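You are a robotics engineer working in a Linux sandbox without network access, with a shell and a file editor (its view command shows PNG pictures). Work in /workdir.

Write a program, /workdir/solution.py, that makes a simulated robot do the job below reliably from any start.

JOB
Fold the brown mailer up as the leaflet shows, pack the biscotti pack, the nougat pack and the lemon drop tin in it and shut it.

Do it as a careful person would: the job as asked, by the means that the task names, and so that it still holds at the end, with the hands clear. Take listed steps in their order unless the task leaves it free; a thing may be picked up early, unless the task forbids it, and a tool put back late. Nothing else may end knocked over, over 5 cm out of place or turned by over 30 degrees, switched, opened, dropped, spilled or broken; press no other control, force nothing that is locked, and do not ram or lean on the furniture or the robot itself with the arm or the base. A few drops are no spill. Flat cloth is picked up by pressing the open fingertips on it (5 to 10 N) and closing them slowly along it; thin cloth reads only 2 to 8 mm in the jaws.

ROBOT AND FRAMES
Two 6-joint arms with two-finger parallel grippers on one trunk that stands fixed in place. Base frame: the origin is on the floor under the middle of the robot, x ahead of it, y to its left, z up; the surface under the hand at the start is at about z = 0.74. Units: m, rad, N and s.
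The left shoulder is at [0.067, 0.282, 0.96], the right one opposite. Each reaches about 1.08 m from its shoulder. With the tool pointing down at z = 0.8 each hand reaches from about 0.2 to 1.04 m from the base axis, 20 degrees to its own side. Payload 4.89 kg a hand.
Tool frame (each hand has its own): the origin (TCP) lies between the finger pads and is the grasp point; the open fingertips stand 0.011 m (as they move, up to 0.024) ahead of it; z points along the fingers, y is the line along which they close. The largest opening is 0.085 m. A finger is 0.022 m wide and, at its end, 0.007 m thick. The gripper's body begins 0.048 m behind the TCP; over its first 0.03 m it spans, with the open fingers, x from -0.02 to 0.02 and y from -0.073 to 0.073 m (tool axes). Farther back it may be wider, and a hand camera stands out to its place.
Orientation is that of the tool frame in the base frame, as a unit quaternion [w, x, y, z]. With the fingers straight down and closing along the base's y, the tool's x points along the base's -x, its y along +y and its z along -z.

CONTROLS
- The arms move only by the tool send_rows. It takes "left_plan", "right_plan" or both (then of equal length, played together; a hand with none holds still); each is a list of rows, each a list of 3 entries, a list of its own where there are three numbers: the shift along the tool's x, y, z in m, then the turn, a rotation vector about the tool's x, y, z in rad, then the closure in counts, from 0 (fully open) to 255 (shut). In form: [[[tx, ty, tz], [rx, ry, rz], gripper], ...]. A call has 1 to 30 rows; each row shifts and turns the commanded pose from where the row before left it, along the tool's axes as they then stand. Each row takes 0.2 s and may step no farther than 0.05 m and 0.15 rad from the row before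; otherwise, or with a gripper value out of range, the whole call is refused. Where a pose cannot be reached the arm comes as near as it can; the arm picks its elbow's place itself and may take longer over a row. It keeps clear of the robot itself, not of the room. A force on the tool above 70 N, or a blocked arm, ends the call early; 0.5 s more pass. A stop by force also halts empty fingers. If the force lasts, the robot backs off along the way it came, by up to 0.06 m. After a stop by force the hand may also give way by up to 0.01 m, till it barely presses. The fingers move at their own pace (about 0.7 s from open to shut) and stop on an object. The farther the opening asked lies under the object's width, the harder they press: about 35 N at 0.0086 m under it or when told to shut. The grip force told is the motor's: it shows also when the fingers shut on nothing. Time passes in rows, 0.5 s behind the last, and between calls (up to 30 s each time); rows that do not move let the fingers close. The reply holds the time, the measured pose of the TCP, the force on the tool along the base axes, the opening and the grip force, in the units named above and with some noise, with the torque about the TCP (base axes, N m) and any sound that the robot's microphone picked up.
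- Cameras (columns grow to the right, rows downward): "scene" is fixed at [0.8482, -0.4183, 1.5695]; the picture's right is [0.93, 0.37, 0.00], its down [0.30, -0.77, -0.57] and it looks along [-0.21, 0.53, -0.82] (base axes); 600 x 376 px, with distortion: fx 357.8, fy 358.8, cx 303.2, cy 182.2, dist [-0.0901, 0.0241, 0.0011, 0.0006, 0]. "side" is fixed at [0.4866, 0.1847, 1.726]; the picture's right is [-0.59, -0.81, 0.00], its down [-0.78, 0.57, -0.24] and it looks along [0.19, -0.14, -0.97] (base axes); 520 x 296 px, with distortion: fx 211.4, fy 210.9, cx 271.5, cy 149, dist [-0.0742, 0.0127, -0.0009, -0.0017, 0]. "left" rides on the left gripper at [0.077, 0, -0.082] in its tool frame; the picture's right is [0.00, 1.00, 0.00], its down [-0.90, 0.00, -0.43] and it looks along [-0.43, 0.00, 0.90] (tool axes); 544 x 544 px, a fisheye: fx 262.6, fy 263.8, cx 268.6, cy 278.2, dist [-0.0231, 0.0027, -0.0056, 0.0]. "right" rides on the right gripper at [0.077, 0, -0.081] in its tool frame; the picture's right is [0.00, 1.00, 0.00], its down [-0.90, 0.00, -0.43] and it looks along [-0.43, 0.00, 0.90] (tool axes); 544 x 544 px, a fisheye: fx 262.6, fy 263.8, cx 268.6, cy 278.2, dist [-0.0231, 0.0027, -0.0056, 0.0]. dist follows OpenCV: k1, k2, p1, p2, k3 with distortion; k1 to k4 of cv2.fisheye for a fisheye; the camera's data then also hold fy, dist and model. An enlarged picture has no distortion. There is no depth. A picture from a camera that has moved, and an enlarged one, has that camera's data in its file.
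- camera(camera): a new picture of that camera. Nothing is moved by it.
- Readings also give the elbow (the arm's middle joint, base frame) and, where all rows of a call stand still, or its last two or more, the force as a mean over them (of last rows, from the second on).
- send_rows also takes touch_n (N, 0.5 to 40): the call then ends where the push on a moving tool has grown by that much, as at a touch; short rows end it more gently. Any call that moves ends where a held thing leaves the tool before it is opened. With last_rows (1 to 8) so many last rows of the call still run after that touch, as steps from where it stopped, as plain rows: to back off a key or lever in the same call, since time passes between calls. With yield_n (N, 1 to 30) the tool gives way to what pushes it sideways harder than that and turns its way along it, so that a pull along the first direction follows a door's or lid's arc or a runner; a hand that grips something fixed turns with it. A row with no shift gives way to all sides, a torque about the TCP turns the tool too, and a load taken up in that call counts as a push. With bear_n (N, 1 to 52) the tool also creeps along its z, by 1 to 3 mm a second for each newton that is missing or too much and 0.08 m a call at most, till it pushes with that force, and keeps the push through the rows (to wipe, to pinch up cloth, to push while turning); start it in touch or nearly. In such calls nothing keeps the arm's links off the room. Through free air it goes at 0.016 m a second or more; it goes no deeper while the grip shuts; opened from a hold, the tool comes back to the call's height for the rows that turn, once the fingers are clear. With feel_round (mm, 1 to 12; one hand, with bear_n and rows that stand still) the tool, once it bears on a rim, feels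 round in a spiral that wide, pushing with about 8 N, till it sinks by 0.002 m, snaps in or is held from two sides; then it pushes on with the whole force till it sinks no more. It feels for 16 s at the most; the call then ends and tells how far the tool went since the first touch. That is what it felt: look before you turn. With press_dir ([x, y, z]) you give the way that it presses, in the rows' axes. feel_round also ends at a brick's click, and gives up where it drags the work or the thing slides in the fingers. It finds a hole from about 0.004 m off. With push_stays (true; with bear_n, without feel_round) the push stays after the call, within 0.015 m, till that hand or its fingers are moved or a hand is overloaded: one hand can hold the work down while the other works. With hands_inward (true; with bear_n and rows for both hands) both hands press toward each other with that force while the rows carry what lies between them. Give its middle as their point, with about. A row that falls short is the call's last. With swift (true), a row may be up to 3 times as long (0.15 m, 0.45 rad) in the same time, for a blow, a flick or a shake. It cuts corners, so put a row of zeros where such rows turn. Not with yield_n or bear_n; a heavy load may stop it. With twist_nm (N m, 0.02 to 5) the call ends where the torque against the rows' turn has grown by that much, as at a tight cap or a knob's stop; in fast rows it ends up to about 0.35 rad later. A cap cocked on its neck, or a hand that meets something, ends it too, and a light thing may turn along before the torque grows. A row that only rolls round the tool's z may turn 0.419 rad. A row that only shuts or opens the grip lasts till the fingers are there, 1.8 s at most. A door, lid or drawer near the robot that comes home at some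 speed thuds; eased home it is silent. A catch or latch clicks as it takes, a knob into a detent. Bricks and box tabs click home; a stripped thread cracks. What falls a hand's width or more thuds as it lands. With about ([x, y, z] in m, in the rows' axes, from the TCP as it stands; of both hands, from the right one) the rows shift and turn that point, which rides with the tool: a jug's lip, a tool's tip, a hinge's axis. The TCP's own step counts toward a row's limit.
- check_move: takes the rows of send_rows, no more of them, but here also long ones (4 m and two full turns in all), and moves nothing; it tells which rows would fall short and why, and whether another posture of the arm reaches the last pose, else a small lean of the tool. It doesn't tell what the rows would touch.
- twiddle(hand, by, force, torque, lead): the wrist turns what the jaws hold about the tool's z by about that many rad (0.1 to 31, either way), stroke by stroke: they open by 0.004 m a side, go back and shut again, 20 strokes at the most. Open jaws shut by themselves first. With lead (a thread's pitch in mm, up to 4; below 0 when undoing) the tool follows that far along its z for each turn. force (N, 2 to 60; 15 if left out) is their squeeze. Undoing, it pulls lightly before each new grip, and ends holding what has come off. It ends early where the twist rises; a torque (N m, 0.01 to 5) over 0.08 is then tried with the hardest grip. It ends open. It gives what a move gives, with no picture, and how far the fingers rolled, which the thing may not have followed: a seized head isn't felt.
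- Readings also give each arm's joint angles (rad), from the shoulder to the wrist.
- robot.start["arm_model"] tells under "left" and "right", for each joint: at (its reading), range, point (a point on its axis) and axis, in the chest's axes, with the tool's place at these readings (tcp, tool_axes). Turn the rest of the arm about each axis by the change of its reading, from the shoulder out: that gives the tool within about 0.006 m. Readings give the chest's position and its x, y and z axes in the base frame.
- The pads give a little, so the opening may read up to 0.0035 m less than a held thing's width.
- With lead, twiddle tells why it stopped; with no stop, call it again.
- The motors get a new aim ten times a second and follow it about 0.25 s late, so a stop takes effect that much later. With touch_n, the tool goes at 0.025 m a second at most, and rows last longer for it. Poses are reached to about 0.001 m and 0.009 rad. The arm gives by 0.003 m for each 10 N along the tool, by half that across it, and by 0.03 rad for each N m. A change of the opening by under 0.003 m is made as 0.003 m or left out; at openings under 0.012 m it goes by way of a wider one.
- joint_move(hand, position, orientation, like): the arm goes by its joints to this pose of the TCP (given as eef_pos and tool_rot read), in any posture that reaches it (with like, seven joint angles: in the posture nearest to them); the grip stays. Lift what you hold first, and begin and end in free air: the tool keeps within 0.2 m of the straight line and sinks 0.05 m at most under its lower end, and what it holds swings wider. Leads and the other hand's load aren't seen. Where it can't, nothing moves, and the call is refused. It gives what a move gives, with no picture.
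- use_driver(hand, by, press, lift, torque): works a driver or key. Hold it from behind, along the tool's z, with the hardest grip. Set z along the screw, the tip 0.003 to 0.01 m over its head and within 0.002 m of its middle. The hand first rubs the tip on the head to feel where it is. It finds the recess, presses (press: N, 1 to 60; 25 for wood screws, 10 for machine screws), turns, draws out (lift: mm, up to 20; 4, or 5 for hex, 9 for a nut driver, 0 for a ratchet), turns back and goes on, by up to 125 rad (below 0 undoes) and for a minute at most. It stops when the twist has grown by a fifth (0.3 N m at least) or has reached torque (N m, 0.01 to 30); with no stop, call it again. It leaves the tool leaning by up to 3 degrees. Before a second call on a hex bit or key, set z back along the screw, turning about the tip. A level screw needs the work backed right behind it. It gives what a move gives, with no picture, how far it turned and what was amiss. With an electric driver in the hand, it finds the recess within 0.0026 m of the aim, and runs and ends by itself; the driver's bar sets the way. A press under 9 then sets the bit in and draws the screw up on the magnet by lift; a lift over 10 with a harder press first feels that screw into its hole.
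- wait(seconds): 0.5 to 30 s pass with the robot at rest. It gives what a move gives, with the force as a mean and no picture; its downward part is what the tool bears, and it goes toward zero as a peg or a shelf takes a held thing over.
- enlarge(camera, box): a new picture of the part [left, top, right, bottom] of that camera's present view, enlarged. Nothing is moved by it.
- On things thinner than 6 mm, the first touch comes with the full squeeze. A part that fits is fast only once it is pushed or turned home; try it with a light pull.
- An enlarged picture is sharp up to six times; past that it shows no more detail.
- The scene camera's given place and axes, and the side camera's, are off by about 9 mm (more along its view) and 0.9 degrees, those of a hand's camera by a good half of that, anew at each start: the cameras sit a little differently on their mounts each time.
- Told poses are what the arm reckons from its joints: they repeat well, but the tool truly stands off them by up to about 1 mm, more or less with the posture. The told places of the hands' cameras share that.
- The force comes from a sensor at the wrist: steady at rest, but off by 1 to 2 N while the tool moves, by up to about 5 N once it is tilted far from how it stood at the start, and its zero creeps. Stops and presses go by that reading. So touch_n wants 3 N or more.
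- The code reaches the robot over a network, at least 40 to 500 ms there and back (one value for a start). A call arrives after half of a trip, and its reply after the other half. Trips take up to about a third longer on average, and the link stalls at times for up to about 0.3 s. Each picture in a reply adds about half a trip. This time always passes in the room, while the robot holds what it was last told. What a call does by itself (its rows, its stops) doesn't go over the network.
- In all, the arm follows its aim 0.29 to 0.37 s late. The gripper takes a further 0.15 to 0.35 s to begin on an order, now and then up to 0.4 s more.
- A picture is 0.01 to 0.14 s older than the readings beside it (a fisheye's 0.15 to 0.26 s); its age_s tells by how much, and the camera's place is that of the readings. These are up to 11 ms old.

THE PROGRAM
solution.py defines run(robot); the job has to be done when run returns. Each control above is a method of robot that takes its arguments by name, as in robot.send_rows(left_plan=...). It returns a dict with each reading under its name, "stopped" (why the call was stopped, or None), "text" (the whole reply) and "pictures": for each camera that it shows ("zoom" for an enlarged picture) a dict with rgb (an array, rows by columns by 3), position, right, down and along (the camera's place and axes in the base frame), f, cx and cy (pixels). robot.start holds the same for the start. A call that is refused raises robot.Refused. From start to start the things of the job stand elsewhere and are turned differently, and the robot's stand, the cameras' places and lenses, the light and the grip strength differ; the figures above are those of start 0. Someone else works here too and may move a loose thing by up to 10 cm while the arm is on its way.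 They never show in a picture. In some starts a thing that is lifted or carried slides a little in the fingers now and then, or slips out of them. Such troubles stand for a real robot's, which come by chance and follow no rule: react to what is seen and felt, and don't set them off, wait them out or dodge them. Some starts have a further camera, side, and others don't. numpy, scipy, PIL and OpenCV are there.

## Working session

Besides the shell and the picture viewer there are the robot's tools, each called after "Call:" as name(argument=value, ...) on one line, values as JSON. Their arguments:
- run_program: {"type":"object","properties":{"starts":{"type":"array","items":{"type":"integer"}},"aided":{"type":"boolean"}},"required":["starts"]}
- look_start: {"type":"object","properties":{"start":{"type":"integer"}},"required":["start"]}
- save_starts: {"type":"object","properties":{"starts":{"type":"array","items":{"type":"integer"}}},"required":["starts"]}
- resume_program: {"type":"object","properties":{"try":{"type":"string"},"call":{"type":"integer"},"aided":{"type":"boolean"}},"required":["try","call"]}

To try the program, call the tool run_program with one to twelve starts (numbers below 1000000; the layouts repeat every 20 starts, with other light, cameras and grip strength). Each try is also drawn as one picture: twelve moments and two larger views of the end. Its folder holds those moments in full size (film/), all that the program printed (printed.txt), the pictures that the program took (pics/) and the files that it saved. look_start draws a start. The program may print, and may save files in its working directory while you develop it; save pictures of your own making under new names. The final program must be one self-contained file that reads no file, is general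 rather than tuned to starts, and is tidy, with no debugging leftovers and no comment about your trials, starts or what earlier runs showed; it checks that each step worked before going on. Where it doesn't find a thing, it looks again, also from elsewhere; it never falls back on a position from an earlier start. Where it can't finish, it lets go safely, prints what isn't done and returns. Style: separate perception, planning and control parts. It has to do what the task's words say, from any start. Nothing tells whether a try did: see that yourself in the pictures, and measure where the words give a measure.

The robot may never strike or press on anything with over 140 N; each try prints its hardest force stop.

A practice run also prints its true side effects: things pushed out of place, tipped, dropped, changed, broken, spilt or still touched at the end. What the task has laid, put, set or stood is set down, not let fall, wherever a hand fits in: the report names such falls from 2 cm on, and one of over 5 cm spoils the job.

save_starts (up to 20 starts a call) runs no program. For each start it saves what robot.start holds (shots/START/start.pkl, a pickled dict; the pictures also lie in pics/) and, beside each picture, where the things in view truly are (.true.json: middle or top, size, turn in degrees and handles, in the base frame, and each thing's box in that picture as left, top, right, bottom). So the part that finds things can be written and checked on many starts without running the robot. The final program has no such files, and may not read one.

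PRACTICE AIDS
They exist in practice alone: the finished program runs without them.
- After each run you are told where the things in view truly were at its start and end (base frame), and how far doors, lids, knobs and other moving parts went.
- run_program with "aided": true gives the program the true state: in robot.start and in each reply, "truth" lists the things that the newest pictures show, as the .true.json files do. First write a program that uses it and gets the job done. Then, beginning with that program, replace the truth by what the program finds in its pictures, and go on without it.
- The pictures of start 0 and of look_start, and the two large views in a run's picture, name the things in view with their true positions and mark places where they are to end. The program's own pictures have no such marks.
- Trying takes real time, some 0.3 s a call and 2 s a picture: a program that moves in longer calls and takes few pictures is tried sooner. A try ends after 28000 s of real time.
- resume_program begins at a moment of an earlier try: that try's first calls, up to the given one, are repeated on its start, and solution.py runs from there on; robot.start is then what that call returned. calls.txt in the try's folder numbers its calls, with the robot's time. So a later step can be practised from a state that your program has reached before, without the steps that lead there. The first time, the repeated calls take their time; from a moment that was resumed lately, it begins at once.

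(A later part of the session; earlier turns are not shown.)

```bash
cd /workdir && sed -n 271,520p src/f_job.py; cat dev/harness.py dev/sum.py dev/build.py
```

```text
        arms.pinch(hand, "front wall")
        arms.go(hand, [grip(box, deg) for deg in steps(self.angle("front"), 90, 4)])
        self.mailer["front"] = 90
        if not arms.holds[other(hand)] and not box.near(self.workplace, 25, 6):
            arms.go(hand, carried(arms.aim[hand], box, self.workplace), step=10)
            self.mailer.update(state_of(self.workplace))
            self.look()

    def fold_back(self):
        """Hoists the blank to get a finger under the lid, raises lid and back wall as one and overbends the crease."""
        arms = self.arms
        self.take_front(RIGHT, 25, 0)
        box, down = self.box, arms.aim[RIGHT]
        half, up = (down.shifted(box.R @ by) for by in ([0, 5, 55], [0, 19, 110]))
        beside = under_lid(box, 7.5).shifted(box.R @ (-40 * X))
        arms.move({RIGHT: [half, up], LEFT: beside.shifted(70 * Z)}, step=20)
        arms.arrive({LEFT: beside})
        arms.go(LEFT, under_lid(box, 7.5), step=10)
        arms.go(RIGHT, [half, down], step=15)
        arms.withdraw(RIGHT, 30, 60)
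        arms.arrive({RIGHT: on_base(box, RIGHT, 110)})
        self.hold_base(RIGHT, 30)
        self.mailer.update(front=82, back=60)
        arms.go(LEFT, [under_lid(box, deg) for deg in steps(7.5, 90, 5)])
        arms.shift(LEFT, box.R @ (41 * Y), step=15)
        arms.pinch(LEFT, "lid")
        arms.shift(LEFT, 1.5 * Z)
        self.leave_base(RIGHT)
        upright = arms.aim[LEFT]
        arms.go(LEFT, [swung(box, BACK, upright, deg) for deg in [*steps(0, 53, 6), *steps(53, -15, 6)]])
        arms.withdraw(LEFT, 50, 70)
        self.mailer["back"] = 66
        self.look("front", "back", "lid")
        require(self.angle("back") > 45, "the back wall does not stay up")

    # ---- ears and side walls ----

    def push_flap(self, hand, behind, to, seconds):
        """Folds a small flap with the shut fingertips; `behind` gives their pose for its angle and a stand-off."""
        arms = self.arms
        start, end = behind(0, 19), behind(80, 24)
        arms.arrive({hand: [start.backed(90).shifted(40 * Z), start.backed(45)]})
        arms.go(hand, start, step=25)
        arms.go(hand, [behind(deg, CARD / 2) for deg in steps(0, to, 10)])
        arms.wait(seconds)
        arms.go(hand, [behind(deg, CARD / 2) for deg in steps(to, 80, 13)] + [end, end.backed(75)])

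    def fold_ears(self, hand):
        self.take_front(other(hand))
        if self.arms.holds[hand]:
            self.arms.withdraw(hand)
        for name, wall in (("back", BACK), ("front", FRONT)):
            ear = f"{hand} {name} ear"
            self.look("back")
            self.push_flap(hand, lambda deg, off: behind_ear(self.box, hand, wall, self.angle(name), deg, off), 148, 6)
            self.mailer[ear] = 83
        self.look("back", f"{hand} back ear", f"{hand} front ear")

    def take_lid(self):
        """The left hand pinches the lid and holds the back wall upright."""
        arms = self.arms
        grip = lambda box: lid_grip(box, LEFT, self.angle("back")).opened(OPEN)
        box = self.approach(lambda box: {LEFT: grip(box).backed(70)}, "back")
        arms.go(LEFT, grip(box), step=15)
        arms.pinch(LEFT, "lid")
        arms.go(LEFT, [lid_grip(box, LEFT, deg) for deg in steps(self.angle("back"), 90, 4)] + [lid_grip(box, LEFT, 90).shifted(-Z)])
        self.mailer["back"] = 90

    def take_wall(self, hand):
        """Clamps a finished side wall from above."""
        if self.arms.holds[hand] != "side wall":
            box = self.approach(lambda box: {hand: straddle(box, hand, 80, 90, 30, 45)})
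            self.arms.go(hand, straddle(box, hand, 80, 33, 30, 45), step=12)
            self.arms.go(hand, straddle(box, hand, 94.7, 33, SHUT, 45).opened(30))
            self.arms.pinch(hand, "side wall", 9)

    def raise_side(self, hand):
        """The other hand hoists the tray so that a finger gets under the flap, which is then pinched and swung up."""
        arms, box, holder, side = self.arms, self.box, other(hand), side_crease(hand)
        under, down = cradle(box, side, 121.3, 11.5, 45, -Y, 40, 25), arms.aim[holder]
        beside = under.shifted(box.R @ (45 * side.out))
        arms.travel({hand: beside.shifted(70 * Z)}, self.z + LOW)
        arms.go(holder, down.shifted(46 * Z), step=15)
        arms.arrive({hand: beside})
        arms.go(hand, under, step=10)
        arms.go(holder, down, step=12)
        arms.go(hand, side_grip(box, hand, 13, 45).opened(40), step=5)
        arms.pinch(hand, "side flap")
        arms.go(hand, [side_grip(box, hand, deg, np.interp(deg, [13, 92], [45, 95])) for deg in steps(13, 92, 5)]
                + [side_grip(box, hand, deg, deg + 3) for deg in steps(92, 62, 7)])
        arms.withdraw(hand, 50, 60)
        self.mailer.update({hand + " outer": 44, hand + " top": 0, hand + " inner": 3})
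        self.look(hand + " outer")

    def roll_side(self, hand):
        """The open hand stands the outer wall up, rolls the inner wall over the ears and clamps the two."""
        arms = self.arms
        path = [straddle(self.box, hand, *stage) for stage in ROLL[hand]]
        arms.arrive({hand: path[:2]})
        arms.go(hand, path[2:4], step=12)
        arms.go(hand, path[4:7], step=8)
        for pose in path[7:]:
            arms.go(hand, pose, step=4)
        arms.go(hand, straddle(self.box, hand, 94.7, 33, SHUT, 45))
        self.mailer.update({hand + name: 90 for name in (" outer", " top", " inner", " front ear", " back ear")})
        arms.pinch(hand, "side wall", 9)

    def lock_side(self, hand):
        """The other hand presses the wall's top down until the tabs click into the base."""
        arms, box, helper, s = self.arms, self.box, other(hand), SIDE[hand]
        top = on_wall_top(box, hand, 93.5, 72)
        away = top.shifted(box.R @ [-s * 130, -20, 60])
        arms.withdraw(helper, 40, 90)
        arms.go(helper, arms.aim[helper].shifted(box.R @ [0, -70, 10]).opened(SHUT))
        arms.arrive({helper: [away, top.shifted(box.R @ [-s * 40, -5, 20]), top]}, step=25)
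        arms.go(helper, on_wall_top(box, hand, 93.5, 62), step=3)
        for newton in (15, 25, 35, 45, 52):
            if arms.clicks < 2 or newton < 40:
                arms.bear(helper, -Z, newton, rows=6)
        arms.grip(hand, 13)
        arms.pinch(hand, "side wall", 9)
        arms.ease(helper)
        arms.go(helper, away)
        require(arms.clicks >= 2, "the tabs do not click home")

    def fold_side(self, hand):
        if hand == RIGHT:
            self.take_lid()
            if self.arms.holds[RIGHT]:
                self.arms.withdraw(RIGHT)
        else:
            self.take_wall(RIGHT)
        self.look("front", hand + " outer")
        if self.angle(hand + " outer") < 30:
            self.raise_side(hand)
        self.arms.clicks = 0
        self.roll_side(hand)
        self.lock_side(hand)
        self.mailer.update(front=89, back=89)

    # ---- the lid ----

    def take_top(self, hand):
        """Pinches the lid's far end from above."""
        arms = self.arms
        if arms.holds[hand] != "lid":
            grip = lambda box: top_grip(box, hand, self.angle("lid")).opened(50)
            box = self.approach(lambda box: {hand: grip(box).backed(85)}, "lid")
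            arms.go(hand, grip(box), step=20)
            arms.pinch(hand, "lid")

    def open_lid(self):
        """Bends the lid back, so that it leaves room for the hand above the tray."""
        arms = self.arms
        self.take_wall(LEFT)
        self.take_top(RIGHT)
        arms.go(RIGHT, [top_grip(self.box, RIGHT, deg) for deg in steps(self.angle("lid"), -42, 6)])
        arms.wait(4)
        arms.go(RIGHT, [top_grip(self.box, RIGHT, deg) for deg in steps(-42, -20, 6)])
        arms.withdraw(RIGHT, 40, 100)
        arms.withdraw(LEFT, 30, 90)
        arms.travel({hand: aside(self.box, hand, HIGH) for hand in HANDS}, self.ceiling())
        self.mailer["lid"] = -19
        self.look("lid")
        require(self.angle("lid") < -10, "the lid does not stay back")

    def fold_wing(self, hand):
        arms, wing = self.arms, hand + " wing"
        if arms.holds[hand]:
            arms.withdraw(hand, 40, 100)
        arms.travel({hand: aside(self.box, hand, HIGH)}, self.ceiling())
        self.take_top(other(hand))
        self.push_flap(hand, lambda deg, off: behind_wing(self.box, hand, self.angle("lid"), deg, off), 152, 7)
        self.mailer[wing] = 89
        self.look(wing)

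    def hold_rim(self):
        arms, box = self.arms, self.box
        arms.arrive({RIGHT: [on_rim(box, 190, 150), on_rim(box, 135, 75), on_rim(box, 99.6, 68)]})
        arms.go(RIGHT, on_rim(box, 99.6, 61.5), step=3)
        arms.bear(RIGHT, -Z, 18)

    def fold_tuck(self):
        """Swings the flap past square while the lid leans back, which keeps the forearm off the table."""
        arms = self.arms
        self.take_top(LEFT)
        self.hold_rim()
        box, lid = self.box, self.angle("lid")
        arms.grip(LEFT, 20)
        arms.go(LEFT, top_grip(box, LEFT, lid, 0).opened(20), step=15)
        arms.pinch(LEFT, "tuck flap")
        arms.go(LEFT, [top_grip(box, LEFT, np.interp(deg, [0, 112], [lid, -36]), deg) for deg in steps(0, 112, 7)])
        arms.wait(6)
        arms.go(LEFT, [top_grip(box, LEFT, np.interp(deg, [68, 112], [lid, -36]), deg) for deg in steps(112, 68, 7)])
        arms.withdraw(LEFT, 40, 60)
        self.mailer["tuck"] = 64
        self.look("lid", "tuck")

    def shut_lid(self):
        """One finger drives the lid while the other steers the tuck flap in behind the front wall."""
        arms, box, lid, tuck = self.arms, self.box, self.angle("lid"), self.angle("tuck")
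        behind = on_lid(box, lid - 10, -22, OPEN)
        arms.travel({LEFT: behind.backed(60)}, self.z + 220)
        arms.go(LEFT, behind, step=15)
        arms.go(LEFT, [on_lid(box, deg, np.interp(deg, [-20, 42], [-22, -18]), OPEN) for deg in steps(lid - 10, 42, 5)])
        require(np.linalg.norm(arms.force(LEFT)) < 15, "a wing catches on a wall")
        arms.go(LEFT, [astride(box, 42, tuck - 6, w) for w in steps(OPEN, astride(box, 42, tuck - 6).opening, 4)])
        arms.go(LEFT, [astride(box, 42, deg) for deg in steps(tuck - 6, 114, 9)])
        arms.go(LEFT, [astride(box, deg, 114) for deg in steps(42, 67, 3)])
        narrow = arms.aim[LEFT].opening
        arms.go(LEFT, [on_lid(box, 67 + k / 2, 42 - 5 * k, narrow) for k in range(1, 9)])
        arms.go(LEFT, [on_lid(box, 72, 0, w) for w in steps(narrow, 46, 4)])
        for deg in (78, 84, 88, 90, 92, 94):
            if np.linalg.norm(arms.force(LEFT)) < 25:
                arms.go(LEFT, on_lid(box, deg, 0, 46), step=3)
        arms.wait(8)
        arms.shift(LEFT, 120 * Z, step=10)
        arms.ease(RIGHT)
        arms.travel({hand: aside(box, hand, 200) for hand in HANDS}, self.z + LOW)
        self.mailer.update(lid=90, tuck=90)
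        self.look("lid")
        require(self.angle("lid") > 86, "the lid does not stay shut")

    # ---- when something has gone wrong ----

    def back_off(self):
        """Lets go and takes the hands clear of the work."""
        arms = self.arms
        for hand in HANDS:
            arms.holds[hand] = None
        for hand in HANDS:
            arms.resync(hand)
            arms.withdraw(hand, min(OPEN, arms.opening(hand) + 20), 70)
            arms.resync(hand)


def run(robot):
    job = Job(robot)
    plan = job.plan()
    for k, (what, step) in enumerate(plan):
        if not job.attempt(what, step):
            print("Not done: " + "; ".join(what for what, _ in plan[k:]) + ".")
            return
    print("The mailer is folded, packed and shut.")


# ---- DEV HARNESS ----
import sys, pickle, base64, zlib, time, traceback
np.set_printoptions(precision=1, suppress=True, linewidth=220)
_log = open('log.txt', 'w')
def log(*a): print(*a, file=_log, flush=True)
def V(v, d=0): return '[' + ' '.join(f'{x:.{d}f}' for x in v) + ']'
NAMES = {'front wall': 'front', 'back wall': 'back', 'lid': 'lid', 'tuck flap': 'tuck'}
for _h in HANDS:
    NAMES.update({f'{_h} outer wall': f'{_h} outer', f'{_h} wall top': f'{_h} top', f'{_h} inner wall': f'{_h} inner', f'{_h} front ear': f'{_h} front ear',
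                  f'{_h} back ear': f'{_h} back ear', f'{_h} lid wing': f'{_h} wing'})
def short(n): return ''.join({'left': 'L', 'right': 'R', 'front': 'f', 'back': 'b', 'ear': 'E', 'outer': 'out', 'inner': 'in', 'wing': 'W'}.get(w, w) for w in n.split())
SHAPES = {s.name: s for s in GOODS}
class Spy:
    def __init__(s, robot, n):
        s.r, s.n, s.Refused, s.T, s.said, s.job, s.pics, s.where = robot, n, robot.Refused, {}, {}, None, 0, {}
        s.start = dict(robot.start); s.note(robot.start); s.time = robot.start.get('time', 0)
        if not all(c in (s.start.get('pictures') or {}) for c in ('scene', 'left', 'right')):
            s.start['pictures'] = {c: s.camera(camera=c)['pictures'][c] for c in CAMERAS}
        if NO_SIDE: s.start['pictures'] = {c: p for c, p in s.start['pictures'].items() if c != 'side'}
    def note(s, r):
        for t in r.get('truth') or []: s.T[t['name'].replace('brown mailer ', '')] = t
    def truth(s, name='brown mailer'):
        if name not in s.T: return None
        t = s.T[name]; st = dict(x=t['centre'][0] * 1000, y=t['centre'][1] * 1000, z=t['foot_top_z'][0] * 1000, yaw=t['yaw'], tilt=t['tilt'])
        if name == 'brown mailer': st.update({NAMES.get(n, n): t['now'] for n, t in s.T.items() if 'now' in t})
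        return st
    def __getattr__(s, name):
        def f(**k):
            r = getattr(s.r, name)(**k); s.n += 1; s.note(r); s.time = r.get('time', s.time); s.pics += len(r.get('pictures') or {})
            if name in ('send_rows', 'wait'): s.line(name, k, r)
            return r
        return f
    def line(s, name, k, r):
        fr, chain = sys._getframe(2), []
        while fr:
            if type(fr.f_locals.get('self')).__name__ in ('Job', 'Arms') and fr.f_code.co_name not in ('send', 'move', 'go', 'shift', 'attempt', '<lambda>'): chain.append(fr.f_code.co_name)
            fr = fr.f_back
        job = s.job; B = frame_of(job.mailer) if job and job.mailer else Frame([0, 0, 740], 0)
        out = f"{s.n:3d} {'<'.join(chain[:2])}"
        for h in HANDS:
            F = B.R.T @ np.array(r[h + '_contact_force'])
            if h + '_plan' in k:
                w, x, y, z = r[h + '_tool_rot']; p = Pose(np.array(r[h + '_eef_pos']) * 1000, Rotation.from_quat([x, y, z, w]).as_matrix(), r[h + '_opening'] * 1000)
                out += f" {h[0].upper()}{V(B.local(p.tip()), 1 if 'feel' in chain else 0)}w{p.opening:.0f}"
                if 'clasp' in chain: out += f" g{r[h + '_finger_force']:.0f}"
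            if np.linalg.norm(F) > 3.5: out += f" {h[0].upper()}F{V(F)}"
        t = s.truth()
        if t:
            box = f"box{V(B.local([t['x'], t['y'], 0])[:2])}{wrap(t['yaw'] - B.yaw):.0f}" + (f" tilt{t['tilt']}" if t['tilt'] else '')
            if box.replace('-0', '0') != s.said.get('box'): out += ' ' + box.replace('-0', '0'); s.said['box'] = box.replace('-0', '0')
            for n in NAMES.values():
                if n in t and abs(t[n] - s.said.get(n, 0)) > 2: out += f' {short(n)}={t[n]:.0f}'; s.said[n] = t[n]
        for n in SHAPES:
            g = s.truth(n)
            if g and (n not in s.where or np.linalg.norm(s.where[n] - [g['x'], g['y'], g['z']]) > 2):
                s.where[n] = np.array([g['x'], g['y'], g['z']]); out += f" {n[:3]}{V(B.local(s.where[n]))}{wrap(g['yaw'] - B.yaw, 180):.0f}" + (f" tilt{g['tilt']}" if g['tilt'] else '')
        if r.get('stopped') and 'as much as' not in r['stopped']: out += ' STOP ' + r['stopped'].split('):')[-1][:70]
        for line in r.get('text', '').split('\n'):
            if any(w in line for w in ('heard', 'short by')) and line != r.get('stopped'): out += ' NOTE ' + line[:150]
        log(out)
LOOKS = []
_follow, _find, _calibrate = follow, find, Eyes.calibrate
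def errs(st, t, names=(), per=360):
    if not t or st is None: return str(st and V([st['x'], st['y'], st['yaw']], 1))
    return 'err' + V([*(turn(Z, t['yaw']).T @ [st['x'] - t['x'], st['y'] - t['y'], 0])[:2], wrap(st['yaw'] - t['yaw'], per)], 1) + ''.join(f" {short(n)}={st.get(n, 0):.0f}/{t.get(n, np.nan):.0f}" for n in names)
def keep(kind, shape, state, views, extra):
    LOOKS.append(dict(kind=kind, call=S.n, shape=shape.name, state=state and dict(state), truth=S.truth(shape.name if shape is not MAILER else 'brown mailer'), extra=extra,
                      views=[(cv2.imencode('.png', v.lens['rgb'])[1], {k: x for k, x in v.lens.items() if k != 'rgb'}, v.mount.copy()) for v in views]))
    pickle.dump(LOOKS.pop(), open(f'look_{S.n:04d}_{kind}_{shape.name[:3]}.pkl', 'wb'))
def follow(shape, state, views, angles):
    if KEEP: keep('follow', shape, state, views, angles)
    t0 = time.process_time(); st = _follow(shape, state, views, angles); t1 = time.process_time(); own, bare = sum(v.shares(shape, st) for v in views)
    log(f"{S.n:3d}   LOOK {shape.name[:3]}", errs(st, S.truth(shape.name if shape is not MAILER else 'brown mailer'), angles, shape.period), *([] if S.T else [f'{short(n)}={st[n]:.0f}' for n in angles]), f'bare{bare / max(own, 1):.2f} {t1 - t0:.1f}s')
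    return st
def find(shape, views, z, region, mailer=None):
    if KEEP: keep('find', shape, None, views, (z, np.packbits(region), mailer))
    t0 = time.process_time(); st = _find(shape, views, z, region, mailer)
    log(f"{S.n:3d}   FIND {shape.name[:3]}", errs(st, S.truth(shape.name if shape is not MAILER else 'brown mailer'), (), shape.period), f'{time.process_time() - t0:.1f}s'); return st
_confirm = confirm
def confirm(shape, state, views):
    if KEEP: keep('confirm', shape, state, views, None)
    st = _confirm(shape, state, views); log(f"{S.n:3d}   CONF {shape.name[:3]}", errs(st, S.truth(shape.name), (), shape.period)); return st
def calibrate(self, blank, views, cameras, *a):
    if KEEP: keep('calib' + cameras[0], MAILER, blank, views, cameras)
    st = _calibrate(self, blank, views, cameras, *a); log(f'{S.n:3d}   CALIB', errs(st, S.truth()), *[c + V(self.mounts[c], 1) for c in cameras]); return st
Eyes.calibrate = calibrate
def dump(job):
    d = {k: v for k, v in vars(job).items() if k not in ('arms', 'eyes', 'table', 'goods', 'packed', 'workplace')}
    d.update(goods={s.name: st for s, st in job.goods.items()}, packed=[s.name for s in job.packed], workplace=job.workplace and state_of(job.workplace),
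             table=job.table and [np.packbits(m).tobytes() for m in (job.table.bare, job.table.top, job.table.fixed)], mounts={c: m.tolist() for c, m in job.eyes.mounts.items()},
             aim={h: (p.p.tolist(), p.R.tolist(), p.opening) for h, p in job.arms.aim.items()}, holds=job.arms.holds, n=S.n)
    return base64.b64encode(zlib.compress(pickle.dumps(d))).decode()
def restore(job, d):
    for c, m in d.pop('mounts').items():
        if c in job.eyes.mounts: job.eyes.mounts[c][:] = m
    job.arms.aim = {h: Pose(*p) for h, p in d.pop('aim').items()}; job.arms.holds = d.pop('holds'); d.pop('n')
    job.goods = {SHAPES[n]: st for n, st in d.pop('goods').items()}; job.packed = [SHAPES[n] for n in d.pop('packed')]; job.workplace = frame_of(d.pop('workplace'))
    t = job.table = Table.__new__(Table); t.bare, t.top, t.fixed = (np.unpackbits(np.frombuffer(m, np.uint8)).reshape(GRID_SIZE) > 0 for m in d.pop('table'))
    t.to_fixed, t.to_edge = distance_to(t.fixed), distance_to(~t.top); vars(job).update(d)
_print = print
def print(*a, **k):
    if 'file' not in k: log('!!', *a)
    _print(*a, **k)
def run(robot):
    global S, CAMERAS
    d = STATE and pickle.loads(zlib.decompress(base64.b64decode(STATE))); CAMERAS = list(d['mounts']) if d else []
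    S = Spy(robot, d['n'] if d else 0); job = S.job = Job(S)
    if d: restore(job, d)
    try:
        for k, (what, step) in enumerate(job.plan()):
            if not FIRST <= k <= LAST: continue
            open(f'ck_{k}.txt', 'w').write(f'{S.n} ' + dump(job)); log(f'== {k} {what} (call {S.n}, {S.time:.0f} s)')
            if k in HOOKS: HOOKS[k](job)
            if not job.attempt(what, step, TRIES): log('== FAILED', k); return
        open(f'ck_{LAST + 1}.txt', 'w').write(f'{S.n} ' + dump(job)); log(f'== END (call {S.n}, {S.time:.0f} s)')
    except Exception:
        log('== CRASH', traceback.format_exc()[-1500:])
"""sum.py N : summary of the last N runs"""
import sys,glob,re
runs=sorted(glob.glob('/workdir/runs/*'),key=lambda r:int(r.split('/')[-1].split('_')[0]))[-int(sys.argv[1]):]; ctx=int(sys.argv[2]) if len(sys.argv)>2 else 6
for r in runs:
    try: L=open(r+'/log.txt').read().split('\n')
    except OSError: print('#',r.split('/')[-1],'no log'); continue
    print('#',r.split('/')[-1],[l for l in L if l.startswith('== ')][-1])
    for i,l in enumerate(L):
        m=re.search(r'err\[(\S+) (\S+) (\S+)\](.*)',l)
        if m:
            e=[abs(float(x)) for x in m.groups()[:3]]; a=[abs(float(p)-float(q)) for p,q in re.findall(r'=(-?\d+)/(-?\d+)',m.group(4))]
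            if (max(e[:2])>2.5 or e[2]>1.5 and 'lem' not in l or max(a+[0])>8) and not l.startswith(('  0','  9   FIND')): print('   ',l[:130])
        if l.startswith('!!'): print('\n'.join('   '+x[:170] for x in L[max(0,i-ctx):i+1]))
        elif l.startswith('== CRASH'): print('\n'.join(L[i:][-8:]))
        elif 'short by' in l or 'STOP' in l and 'left the tool' not in l: print('   ',l[:230])
"""build.py final | [first=K run=NNN] [last=K] [tries=N] [noside=1] [keep=0] [hook=file]"""
import sys,glob
src=''.join(open(f).read() for f in sorted(glob.glob('/workdir/src/*.py')))
if sys.argv[1:]!=['final']:
    a=dict(x.split('=') for x in sys.argv[1:]); state=None; first=int(a.get('first',0))
    if first:
        run=glob.glob(f"/workdir/runs/{a['run']}*")[0]; n,state=open(f'{run}/ck_{first}.txt').read().split(); print('resume',run.split('/')[-1],'call',n)
    src+=open('/workdir/dev/harness.py').read()+f"FIRST, LAST, TRIES, NO_SIDE, KEEP, HOOKS = {first}, {a.get('last',99)}, {a.get('tries',1)}, {a.get('noside',0)}, {a.get('keep',1)}, {{}}\nSTATE = {state!r}\n"
    if 'hook' in a: src+=open(a['hook']).read()
open('/workdir/solution.py','w').write(src); compile(src,'solution.py','exec'); print(src.count('\n'),'lines')
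```

```bash
cd /workdir && python3 dev/build.py
```

```text
1619 lines
```

Call:
run_program(starts=[18,12,0,8], aided=true)

```text
start 18: the program ran to its end; ended at 330 s after 228 calls; force stops 0; side effects: none; picture: runs/053_start18/film.png
truly, at the start (base frame, m): brown mailer middle [0.635, -0.072, 0.741], turned -94.0 degrees; biscotti pack middle [0.548, 0.277, 0.751], turned -170.0 degrees; brown mailer inside top [0.639, -0.072, 0.743], turned -94.0 degrees; nougat pack middle [0.763, 0.211, 0.749], turned 21.0 degrees; lemon drop tin middle [0.506, -0.341, 0.75], turned -153.0 degrees; brown mailer left inner wall middle [0.648, 0.119, 0.741], turned to 0.0 degrees (shut 90.0, open 0.0); brown mailer left wall top middle [0.646, 0.088, 0.741], turned to 0.0 degrees (shut 90.0, open 0.0); brown mailer right front ear middle [0.545, -0.185, 0.741], turned to -0.0 degrees (shut 90.0, open 0.0); brown mailer left front ear middle [0.561, 0.052, 0.741], turned to -0.0 degrees (shut 90.0, open 0.0); brown mailer left outer wall middle [0.643, 0.055, 0.741], turned to -0.0 degrees (shut 90.0, open 0.0); brown mailer right outer wall middle [0.626, -0.199, 0.741], turned to -0.0 degrees (shut 90.0, open 0.0); brown mailer right wall top middle [0.624, -0.231, 0.741], turned to 0.0 degrees (shut 90.0, open 0.0); brown mailer front wall middle [0.552, -0.066, 0.741], turned to 0.0 degrees (shut 90.0, open 0.0); brown mailer right inner wall middle [0.622, -0.263, 0.741], turned to 0.0 degrees (shut 90.0, open 0.0); brown mailer left back ear middle [0.724, 0.041, 0.741], turned to 0.0 degrees (shut 90.0, open 0.0); brown mailer right back ear middle [0.708, -0.196, 0.741], turned to 0.0 degrees (shut 90.0, open 0.0)
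truly, at the end (base frame, m): brown mailer middle [0.541, -0.002, 0.741], turned -94.0 degrees; biscotti pack middle [0.548, 0.324, 0.751], turned 179.0 degrees; brown mailer inside top [0.545, -0.002, 0.743], turned -94.0 degrees; nougat pack middle [0.765, 0.236, 0.749], turned 0.0 degrees; lemon drop tin middle [0.506, -0.341, 0.75], turned -153.0 degrees; brown mailer right inner wall middle [0.534, -0.104, 0.805], turned to 52.0 degrees (shut 90.0, open 0.0); brown mailer right wall top middle [0.533, -0.132, 0.793], turned to 52.9 degrees (shut 90.0, open 0.0); brown mailer right front ear middle [0.501, -0.096, 0.772], turned to 86.5 degrees (shut 90.0, open 0.0); brown mailer right outer wall middle [0.533, -0.117, 0.766], turned to 55.6 degrees (shut 90.0, open 0.0); brown mailer right back ear middle [0.58, -0.102, 0.777], turned to 84.2 degrees (shut 90.0, open 0.0); brown mailer left lid wing middle [0.651, 0.099, 0.841], turned to 0.0 degrees (shut 90.0, open 0.0); brown mailer right lid wing middle [0.638, -0.117, 0.841], turned to 0.0 degrees (shut 90.0, open 0.0); brown mailer front wall middle [0.483, 0.001, 0.77], turned to 83.3 degrees (shut 90.0, open 0.0); brown mailer back wall middle [0.608, -0.006, 0.767], turned to 62.9 degrees (shut 90.0, open 0.0); brown mailer tuck flap middle [0.679, -0.011, 0.91], turned to -0.1 degrees (shut 90.0, open 0.0); brown mailer lid middle [0.644, -0.009, 0.84], turned to 0.6 degrees (shut 90.0, open 0.0)
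truly, parts that move: brown mailer left inner wall turns from 90 (shut) to 0 (open) degrees: 0 at the start, 0 to 0 on the way, -0 at the end; brown mailer left wall top turns from 90 (shut) to 0 (open) degrees: 0 at the start, 0 to 0 on the way, 0 at the end; brown mailer right front ear turns from 90 (shut) to 0 (open) degrees: -0 at the start, -7.4 to 147.9 on the way, 86.5 at the end; brown mailer left front ear turns from 90 (shut) to 0 (open) degrees: -0 at the start, -7.4 to 148.7 on the way, 87 at the end; brown mailer left outer wall turns from 90 (shut) to 0 (open) degrees: -0 at the start, -0 to 0.1 on the way, 0 at the end; brown mailer right outer wall turns from 90 (shut) to 0 (open) degrees: -0 at the start, -0 to 90.4 on the way, 55.6 at the end; brown mailer right wall top turns from 90 (shut) to 0 (open) degrees: 0 at the start, 0 to 92.2 on the way, 52.9 at the end; brown mailer front wall turns from 90 (shut) to 0 (open) degrees: 0 at the start, 0 to 140 on the way, 83.3 at the end
While trying to roll and lock the right wall: the right hand missed the side wall.

start 12: the program ran to its end; ended at 249 s after 138 calls; force stops 0; side effects: none; picture: runs/053_start12/film.png
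truly, at the start (base frame, m): brown mailer middle [0.589, 0.145, 0.741], turned -87.0 degrees; biscotti pack middle [0.762, 0.471, 0.751], turned -133.0 degrees; brown mailer inside top [0.593, 0.145, 0.743], turned -87.0 degrees; nougat pack middle [0.606, 0.496, 0.749], turned -27.0 degrees; lemon drop tin middle [0.714, -0.056, 0.75], turned 91.0 degrees; brown mailer right inner wall middle [0.599, -0.046, 0.741], turned to 0.0 degrees (shut 90.0, open 0.0); brown mailer right wall top middle [0.597, -0.015, 0.741], turned to 0.0 degrees (shut 90.0, open 0.0); brown mailer right outer wall middle [0.596, 0.018, 0.741], turned to -0.0 degrees (shut 90.0, open 0.0); brown mailer right front ear middle [0.514, 0.023, 0.741], turned to -0.0 degrees (shut 90.0, open 0.0); brown mailer right back ear middle [0.677, 0.031, 0.741], turned to 0.0 degrees (shut 90.0, open 0.0); brown mailer left inner wall middle [0.58, 0.336, 0.741], turned to 0.0 degrees (shut 90.0, open 0.0); brown mailer left wall top middle [0.582, 0.305, 0.741], turned to 0.0 degrees (shut 90.0, open 0.0); brown mailer right lid wing middle [0.76, 0.045, 0.741], turned to 0.0 degrees (shut 90.0, open 0.0); brown mailer left outer wall middle [0.583, 0.272, 0.741], turned to -0.0 degrees (shut 90.0, open 0.0); brown mailer left back ear middle [0.665, 0.268, 0.741], turned to 0.0 degrees (shut 90.0, open 0.0); brown mailer front wall middle [0.507, 0.141, 0.741], turned to -0.0 degrees (shut 90.0, open 0.0)
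truly, at the end (base frame, m): brown mailer middle [0.659, 0.001, 0.741], turned -87.0 degrees; biscotti pack middle [0.762, 0.471, 0.751], turned -133.0 degrees; brown mailer inside top [0.663, 0.001, 0.743], turned -87.0 degrees; nougat pack middle [0.606, 0.496, 0.749], turned -27.0 degrees; lemon drop tin middle [0.796, -0.28, 0.75], turned 46.0 degrees; brown mailer right lid wing middle [0.774, -0.102, 0.838], turned to 0.0 degrees (shut 90.0, open 0.0); brown mailer left front ear middle [0.596, 0.116, 0.769], turned to -1.0 degrees (shut 90.0, open 0.0); brown mailer front wall middle [0.602, -0.002, 0.77], turned to 83.3 degrees (shut 90.0, open 0.0); brown mailer left outer wall middle [0.653, 0.128, 0.742], turned to 0.1 degrees (shut 90.0, open 0.0); brown mailer right back ear middle [0.733, -0.115, 0.765], turned to -0.7 degrees (shut 90.0, open 0.0); brown mailer left wall top middle [0.651, 0.16, 0.742], turned to 0.0 degrees (shut 90.0, open 0.0); brown mailer left back ear middle [0.721, 0.122, 0.765], turned to -0.7 degrees (shut 90.0, open 0.0); brown mailer left lid wing middle [0.763, 0.114, 0.838], turned to 0.1 degrees (shut 90.0, open 0.0); brown mailer left inner wall middle [0.65, 0.192, 0.742], turned to 0.0 degrees (shut 90.0, open 0.0); brown mailer back wall middle [0.728, 0.004, 0.767], turned to 59.6 degrees (shut 90.0, open 0.0); brown mailer lid middle [0.768, 0.006, 0.837], turned to 0.8 degrees (shut 90.0, open 0.0)
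truly, parts that move: brown mailer right inner wall turns from 90 (shut) to 0 (open) degrees: 0 at the start, 0 to 0 on the way, -0 at the end; brown mailer right wall top turns from 90 (shut) to 0 (open) degrees: 0 at the start, 0 to 0 on the way, -0 at the end; brown mailer right outer wall turns from 90 (shut) to 0 (open) degrees: -0 at the start, -0 to 0.2 on the way, 0.2 at the end; brown mailer right front ear turns from 90 (shut) to 0 (open) degrees: -0 at the start, -7.9 to -0 on the way, -1 at the end; brown mailer right back ear turns from 90 (shut) to 0 (open) degrees: 0 at the start, -0.7 to 0.1 on the way, -0.7 at the end; brown mailer left inner wall turns from 90 (shut) to 0 (open) degrees: 0 at the start, 0 to 0 on the way, 0 at the end; brown mailer left wall top turns from 90 (shut) to 0 (open) degrees: 0 at the start, 0 to 0 on the way, 0 at the end; brown mailer right lid wing turns from 90 (shut) to 0 (open) degrees: 0 at the start, 0 to 0 on the way, 0 at the end
While trying to fold the right ears in: a pose is out of reach.

start 0: the program ran to its end; ended at 420 s after 268 calls; force stops 0; side effects: treat box right inner is still touched; picture: runs/053_start0/film.png
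truly, at the start (base frame, m): brown mailer middle [0.639, -0.028, 0.741], turned 56.0 degrees; biscotti pack middle [0.522, 0.213, 0.751], turned 3.0 degrees; brown mailer inside top [0.636, -0.025, 0.743], turned 56.0 degrees; nougat pack middle [0.718, 0.262, 0.749], turned -99.0 degrees; lemon drop tin middle [0.705, -0.239, 0.75], turned 160.0 degrees; brown mailer left inner wall middle [0.531, -0.186, 0.741], turned to 0.0 degrees (shut 90.0, open 0.0); brown mailer left wall top middle [0.549, -0.16, 0.741], turned to 0.0 degrees (shut 90.0, open 0.0); brown mailer left outer wall middle [0.567, -0.133, 0.741], turned to -0.0 degrees (shut 90.0, open 0.0); brown mailer left front ear middle [0.64, -0.172, 0.741], turned to -0.0 degrees (shut 90.0, open 0.0); brown mailer left back ear middle [0.505, -0.08, 0.741], turned to 0.0 degrees (shut 90.0, open 0.0); brown mailer right lid wing middle [0.563, 0.155, 0.741], turned to 0.0 degrees (shut 90.0, open 0.0); brown mailer right back ear middle [0.638, 0.116, 0.741], turned to 0.0 degrees (shut 90.0, open 0.0); brown mailer right inner wall middle [0.747, 0.131, 0.741], turned to 0.0 degrees (shut 90.0, open 0.0); brown mailer front wall middle [0.707, -0.074, 0.741], turned to 0.0 degrees (shut 90.0, open 0.0); brown mailer right wall top middle [0.729, 0.104, 0.741], turned to 0.0 degrees (shut 90.0, open 0.0); brown mailer left lid wing middle [0.442, -0.024, 0.741], turned to 0.0 degrees (shut 90.0, open 0.0)
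truly, at the end (base frame, m): brown mailer middle [0.545, -0.001, 0.741], turned -94.0 degrees; biscotti pack middle [0.52, 0.324, 0.751], turned 0.0 degrees; brown mailer inside top [0.549, -0.001, 0.743], turned -94.0 degrees; nougat pack middle [0.749, 0.288, 0.749], turned 0.0 degrees; lemon drop tin middle [0.727, -0.279, 0.75], turned 115.0 degrees; brown mailer right inner wall middle [0.538, -0.104, 0.805], turned to 49.3 degrees (shut 90.0, open 0.0); brown mailer right wall top middle [0.536, -0.132, 0.791], turned to 56.4 degrees (shut 90.0, open 0.0); brown mailer right front ear middle [0.505, -0.094, 0.772], turned to 86.8 degrees (shut 90.0, open 0.0); brown mailer right outer wall middle [0.537, -0.116, 0.765], turned to 53.4 degrees (shut 90.0, open 0.0); brown mailer right back ear middle [0.584, -0.101, 0.777], turned to 84.4 degrees (shut 90.0, open 0.0); brown mailer left lid wing middle [0.657, 0.1, 0.841], turned to 0.0 degrees (shut 90.0, open 0.0); brown mailer front wall middle [0.488, 0.004, 0.77], turned to 83.3 degrees (shut 90.0, open 0.0); brown mailer right lid wing middle [0.641, -0.116, 0.841], turned to 0.0 degrees (shut 90.0, open 0.0); brown mailer tuck flap middle [0.683, -0.011, 0.91], turned to 0.0 degrees (shut 90.0, open 0.0); brown mailer back wall middle [0.612, -0.006, 0.767], turned to 62.8 degrees (shut 90.0, open 0.0); brown mailer lid middle [0.649, -0.008, 0.84], turned to 0.9 degrees (shut 90.0, open 0.0)
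truly, parts that move: brown mailer left inner wall turns from 90 (shut) to 0 (open) degrees: 0 at the start, 0 to 0 on the way, -0 at the end; brown mailer left wall top turns from 90 (shut) to 0 (open) degrees: 0 at the start, 0 to 0 on the way, 0 at the end; brown mailer left outer wall turns from 90 (shut) to 0 (open) degrees: -0 at the start, -0 to 0.1 on the way, 0.1 at the end; brown mailer left front ear turns from 90 (shut) to 0 (open) degrees: -0 at the start, -7.7 to 147 on the way, 86.3 at the end; brown mailer left back ear turns from 90 (shut) to 0 (open) degrees: 0 at the start, -1 to 147.3 on the way, 84.9 at the end; brown mailer right lid wing turns from 90 (shut) to 0 (open) degrees: 0 at the start, 0 to 0 on the way, 0 at the end; brown mailer right back ear turns from 90 (shut) to 0 (open) degrees: 0 at the start, -1 to 144.3 on the way, 84.4 at the end; brown mailer right inner wall turns from 90 (shut) to 0 (open) degrees: 0 at the start, 0 to 81.3 on the way, 49.3 at the end
While trying to roll and lock the right wall: the right hand missed the side wall.

start 8: the program ran to its end; ended at 335 s after 229 calls; force stops 0; side effects: none; picture: runs/053_start8/film.png
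truly, at the start (base frame, m): brown mailer middle [0.739, 0.012, 0.741], turned -155.0 degrees; biscotti pack middle [0.627, 0.322, 0.751], turned 53.0 degrees; brown mailer inside top [0.741, 0.009, 0.743], turned -155.0 degrees; nougat pack middle [0.826, 0.317, 0.749], turned 178.0 degrees; lemon drop tin middle [0.714, -0.289, 0.75], turned 39.0 degrees; brown mailer right lid wing middle [0.71, -0.183, 0.741], turned to 0.0 degrees (shut 90.0, open 0.0); brown mailer right back ear middle [0.666, -0.112, 0.741], turned to 0.0 degrees (shut 90.0, open 0.0); brown mailer right inner wall middle [0.565, -0.068, 0.741], turned to 0.0 degrees (shut 90.0, open 0.0); brown mailer lid middle [0.808, -0.137, 0.741], turned to -0.0 degrees (shut 90.0, open 0.0); brown mailer right wall top middle [0.594, -0.055, 0.741], turned to 0.0 degrees (shut 90.0, open 0.0); brown mailer tuck flap middle [0.841, -0.208, 0.741], turned to -0.0 degrees (shut 90.0, open 0.0); brown mailer right outer wall middle [0.624, -0.041, 0.741], turned to -0.0 degrees (shut 90.0, open 0.0); brown mailer back wall middle [0.774, -0.063, 0.741], turned to -0.0 degrees (shut 90.0, open 0.0); brown mailer front wall middle [0.705, 0.087, 0.741], turned to 0.0 degrees (shut 90.0, open 0.0); brown mailer right front ear middle [0.597, 0.037, 0.741], turned to -0.0 degrees (shut 90.0, open 0.0); brown mailer left front ear middle [0.813, 0.136, 0.741], turned to -0.0 degrees (shut 90.0, open 0.0)
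truly, at the end (base frame, m): brown mailer middle [0.569, -0.001, 0.741], turned -90.0 degrees; biscotti pack middle [0.627, 0.324, 0.751], turned -180.0 degrees; brown mailer inside top [0.573, -0.001, 0.743], turned -90.0 degrees; nougat pack middle [0.826, 0.317, 0.749], turned 178.0 degrees; lemon drop tin middle [0.73, -0.303, 0.75], turned -6.0 degrees; brown mailer right inner wall middle [0.57, -0.104, 0.805], turned to 51.8 degrees (shut 90.0, open 0.0); brown mailer right wall top middle [0.57, -0.132, 0.792], turned to 53.2 degrees (shut 90.0, open 0.0); brown mailer right front ear middle [0.536, -0.097, 0.772], turned to 87.7 degrees (shut 90.0, open 0.0); brown mailer right outer wall middle [0.57, -0.117, 0.765], turned to 54.6 degrees (shut 90.0, open 0.0); brown mailer right back ear middle [0.614, -0.099, 0.777], turned to 83.5 degrees (shut 90.0, open 0.0); brown mailer left lid wing middle [0.669, 0.108, 0.842], turned to 0.0 degrees (shut 90.0, open 0.0); brown mailer right lid wing middle [0.67, -0.109, 0.842], turned to 0.0 degrees (shut 90.0, open 0.0); brown mailer front wall middle [0.512, -0.002, 0.77], turned to 83.3 degrees (shut 90.0, open 0.0); brown mailer tuck flap middle [0.702, 0.0, 0.913], turned to 0.1 degrees (shut 90.0, open 0.0); brown mailer back wall middle [0.635, -0.001, 0.768], turned to 64.9 degrees (shut 90.0, open 0.0); brown mailer lid middle [0.669, -0.001, 0.842], turned to 0.6 degrees (shut 90.0, open 0.0)
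truly, parts that move: brown mailer right lid wing turns from 90 (shut) to 0 (open) degrees: 0 at the start, 0 to 0 on the way, 0 at the end; brown mailer right back ear turns from 90 (shut) to 0 (open) degrees: 0 at the start, -1.3 to 143.6 on the way, 83.5 at the end; brown mailer right inner wall turns from 90 (shut) to 0 (open) degrees: 0 at the start, 0 to 94.2 on the way, 51.8 at the end; brown mailer lid turns from 90 (shut) to 0 (open) degrees: -0 at the start, -0.1 to 9.2 on the way, 0.6 at the end; brown mailer right wall top turns from 90 (shut) to 0 (open) degrees: 0 at the start, 0 to 93.9 on the way, 53.2 at the end; brown mailer tuck flap turns from 90 (shut) to 0 (open) degrees: -0 at the start, -0.3 to 0.4 on the way, 0.1 at the end; brown mailer right outer wall turns from 90 (shut) to 0 (open) degrees: -0 at the start, -0 to 90.4 on the way, 54.6 at the end; brown mailer back wall turns from 90 (shut) to 0 (open) degrees: -0 at the start, -0 to 88.3 on the way, 64.9 at the end
While trying to roll and lock the right wall: the right hand missed the side wall.
```

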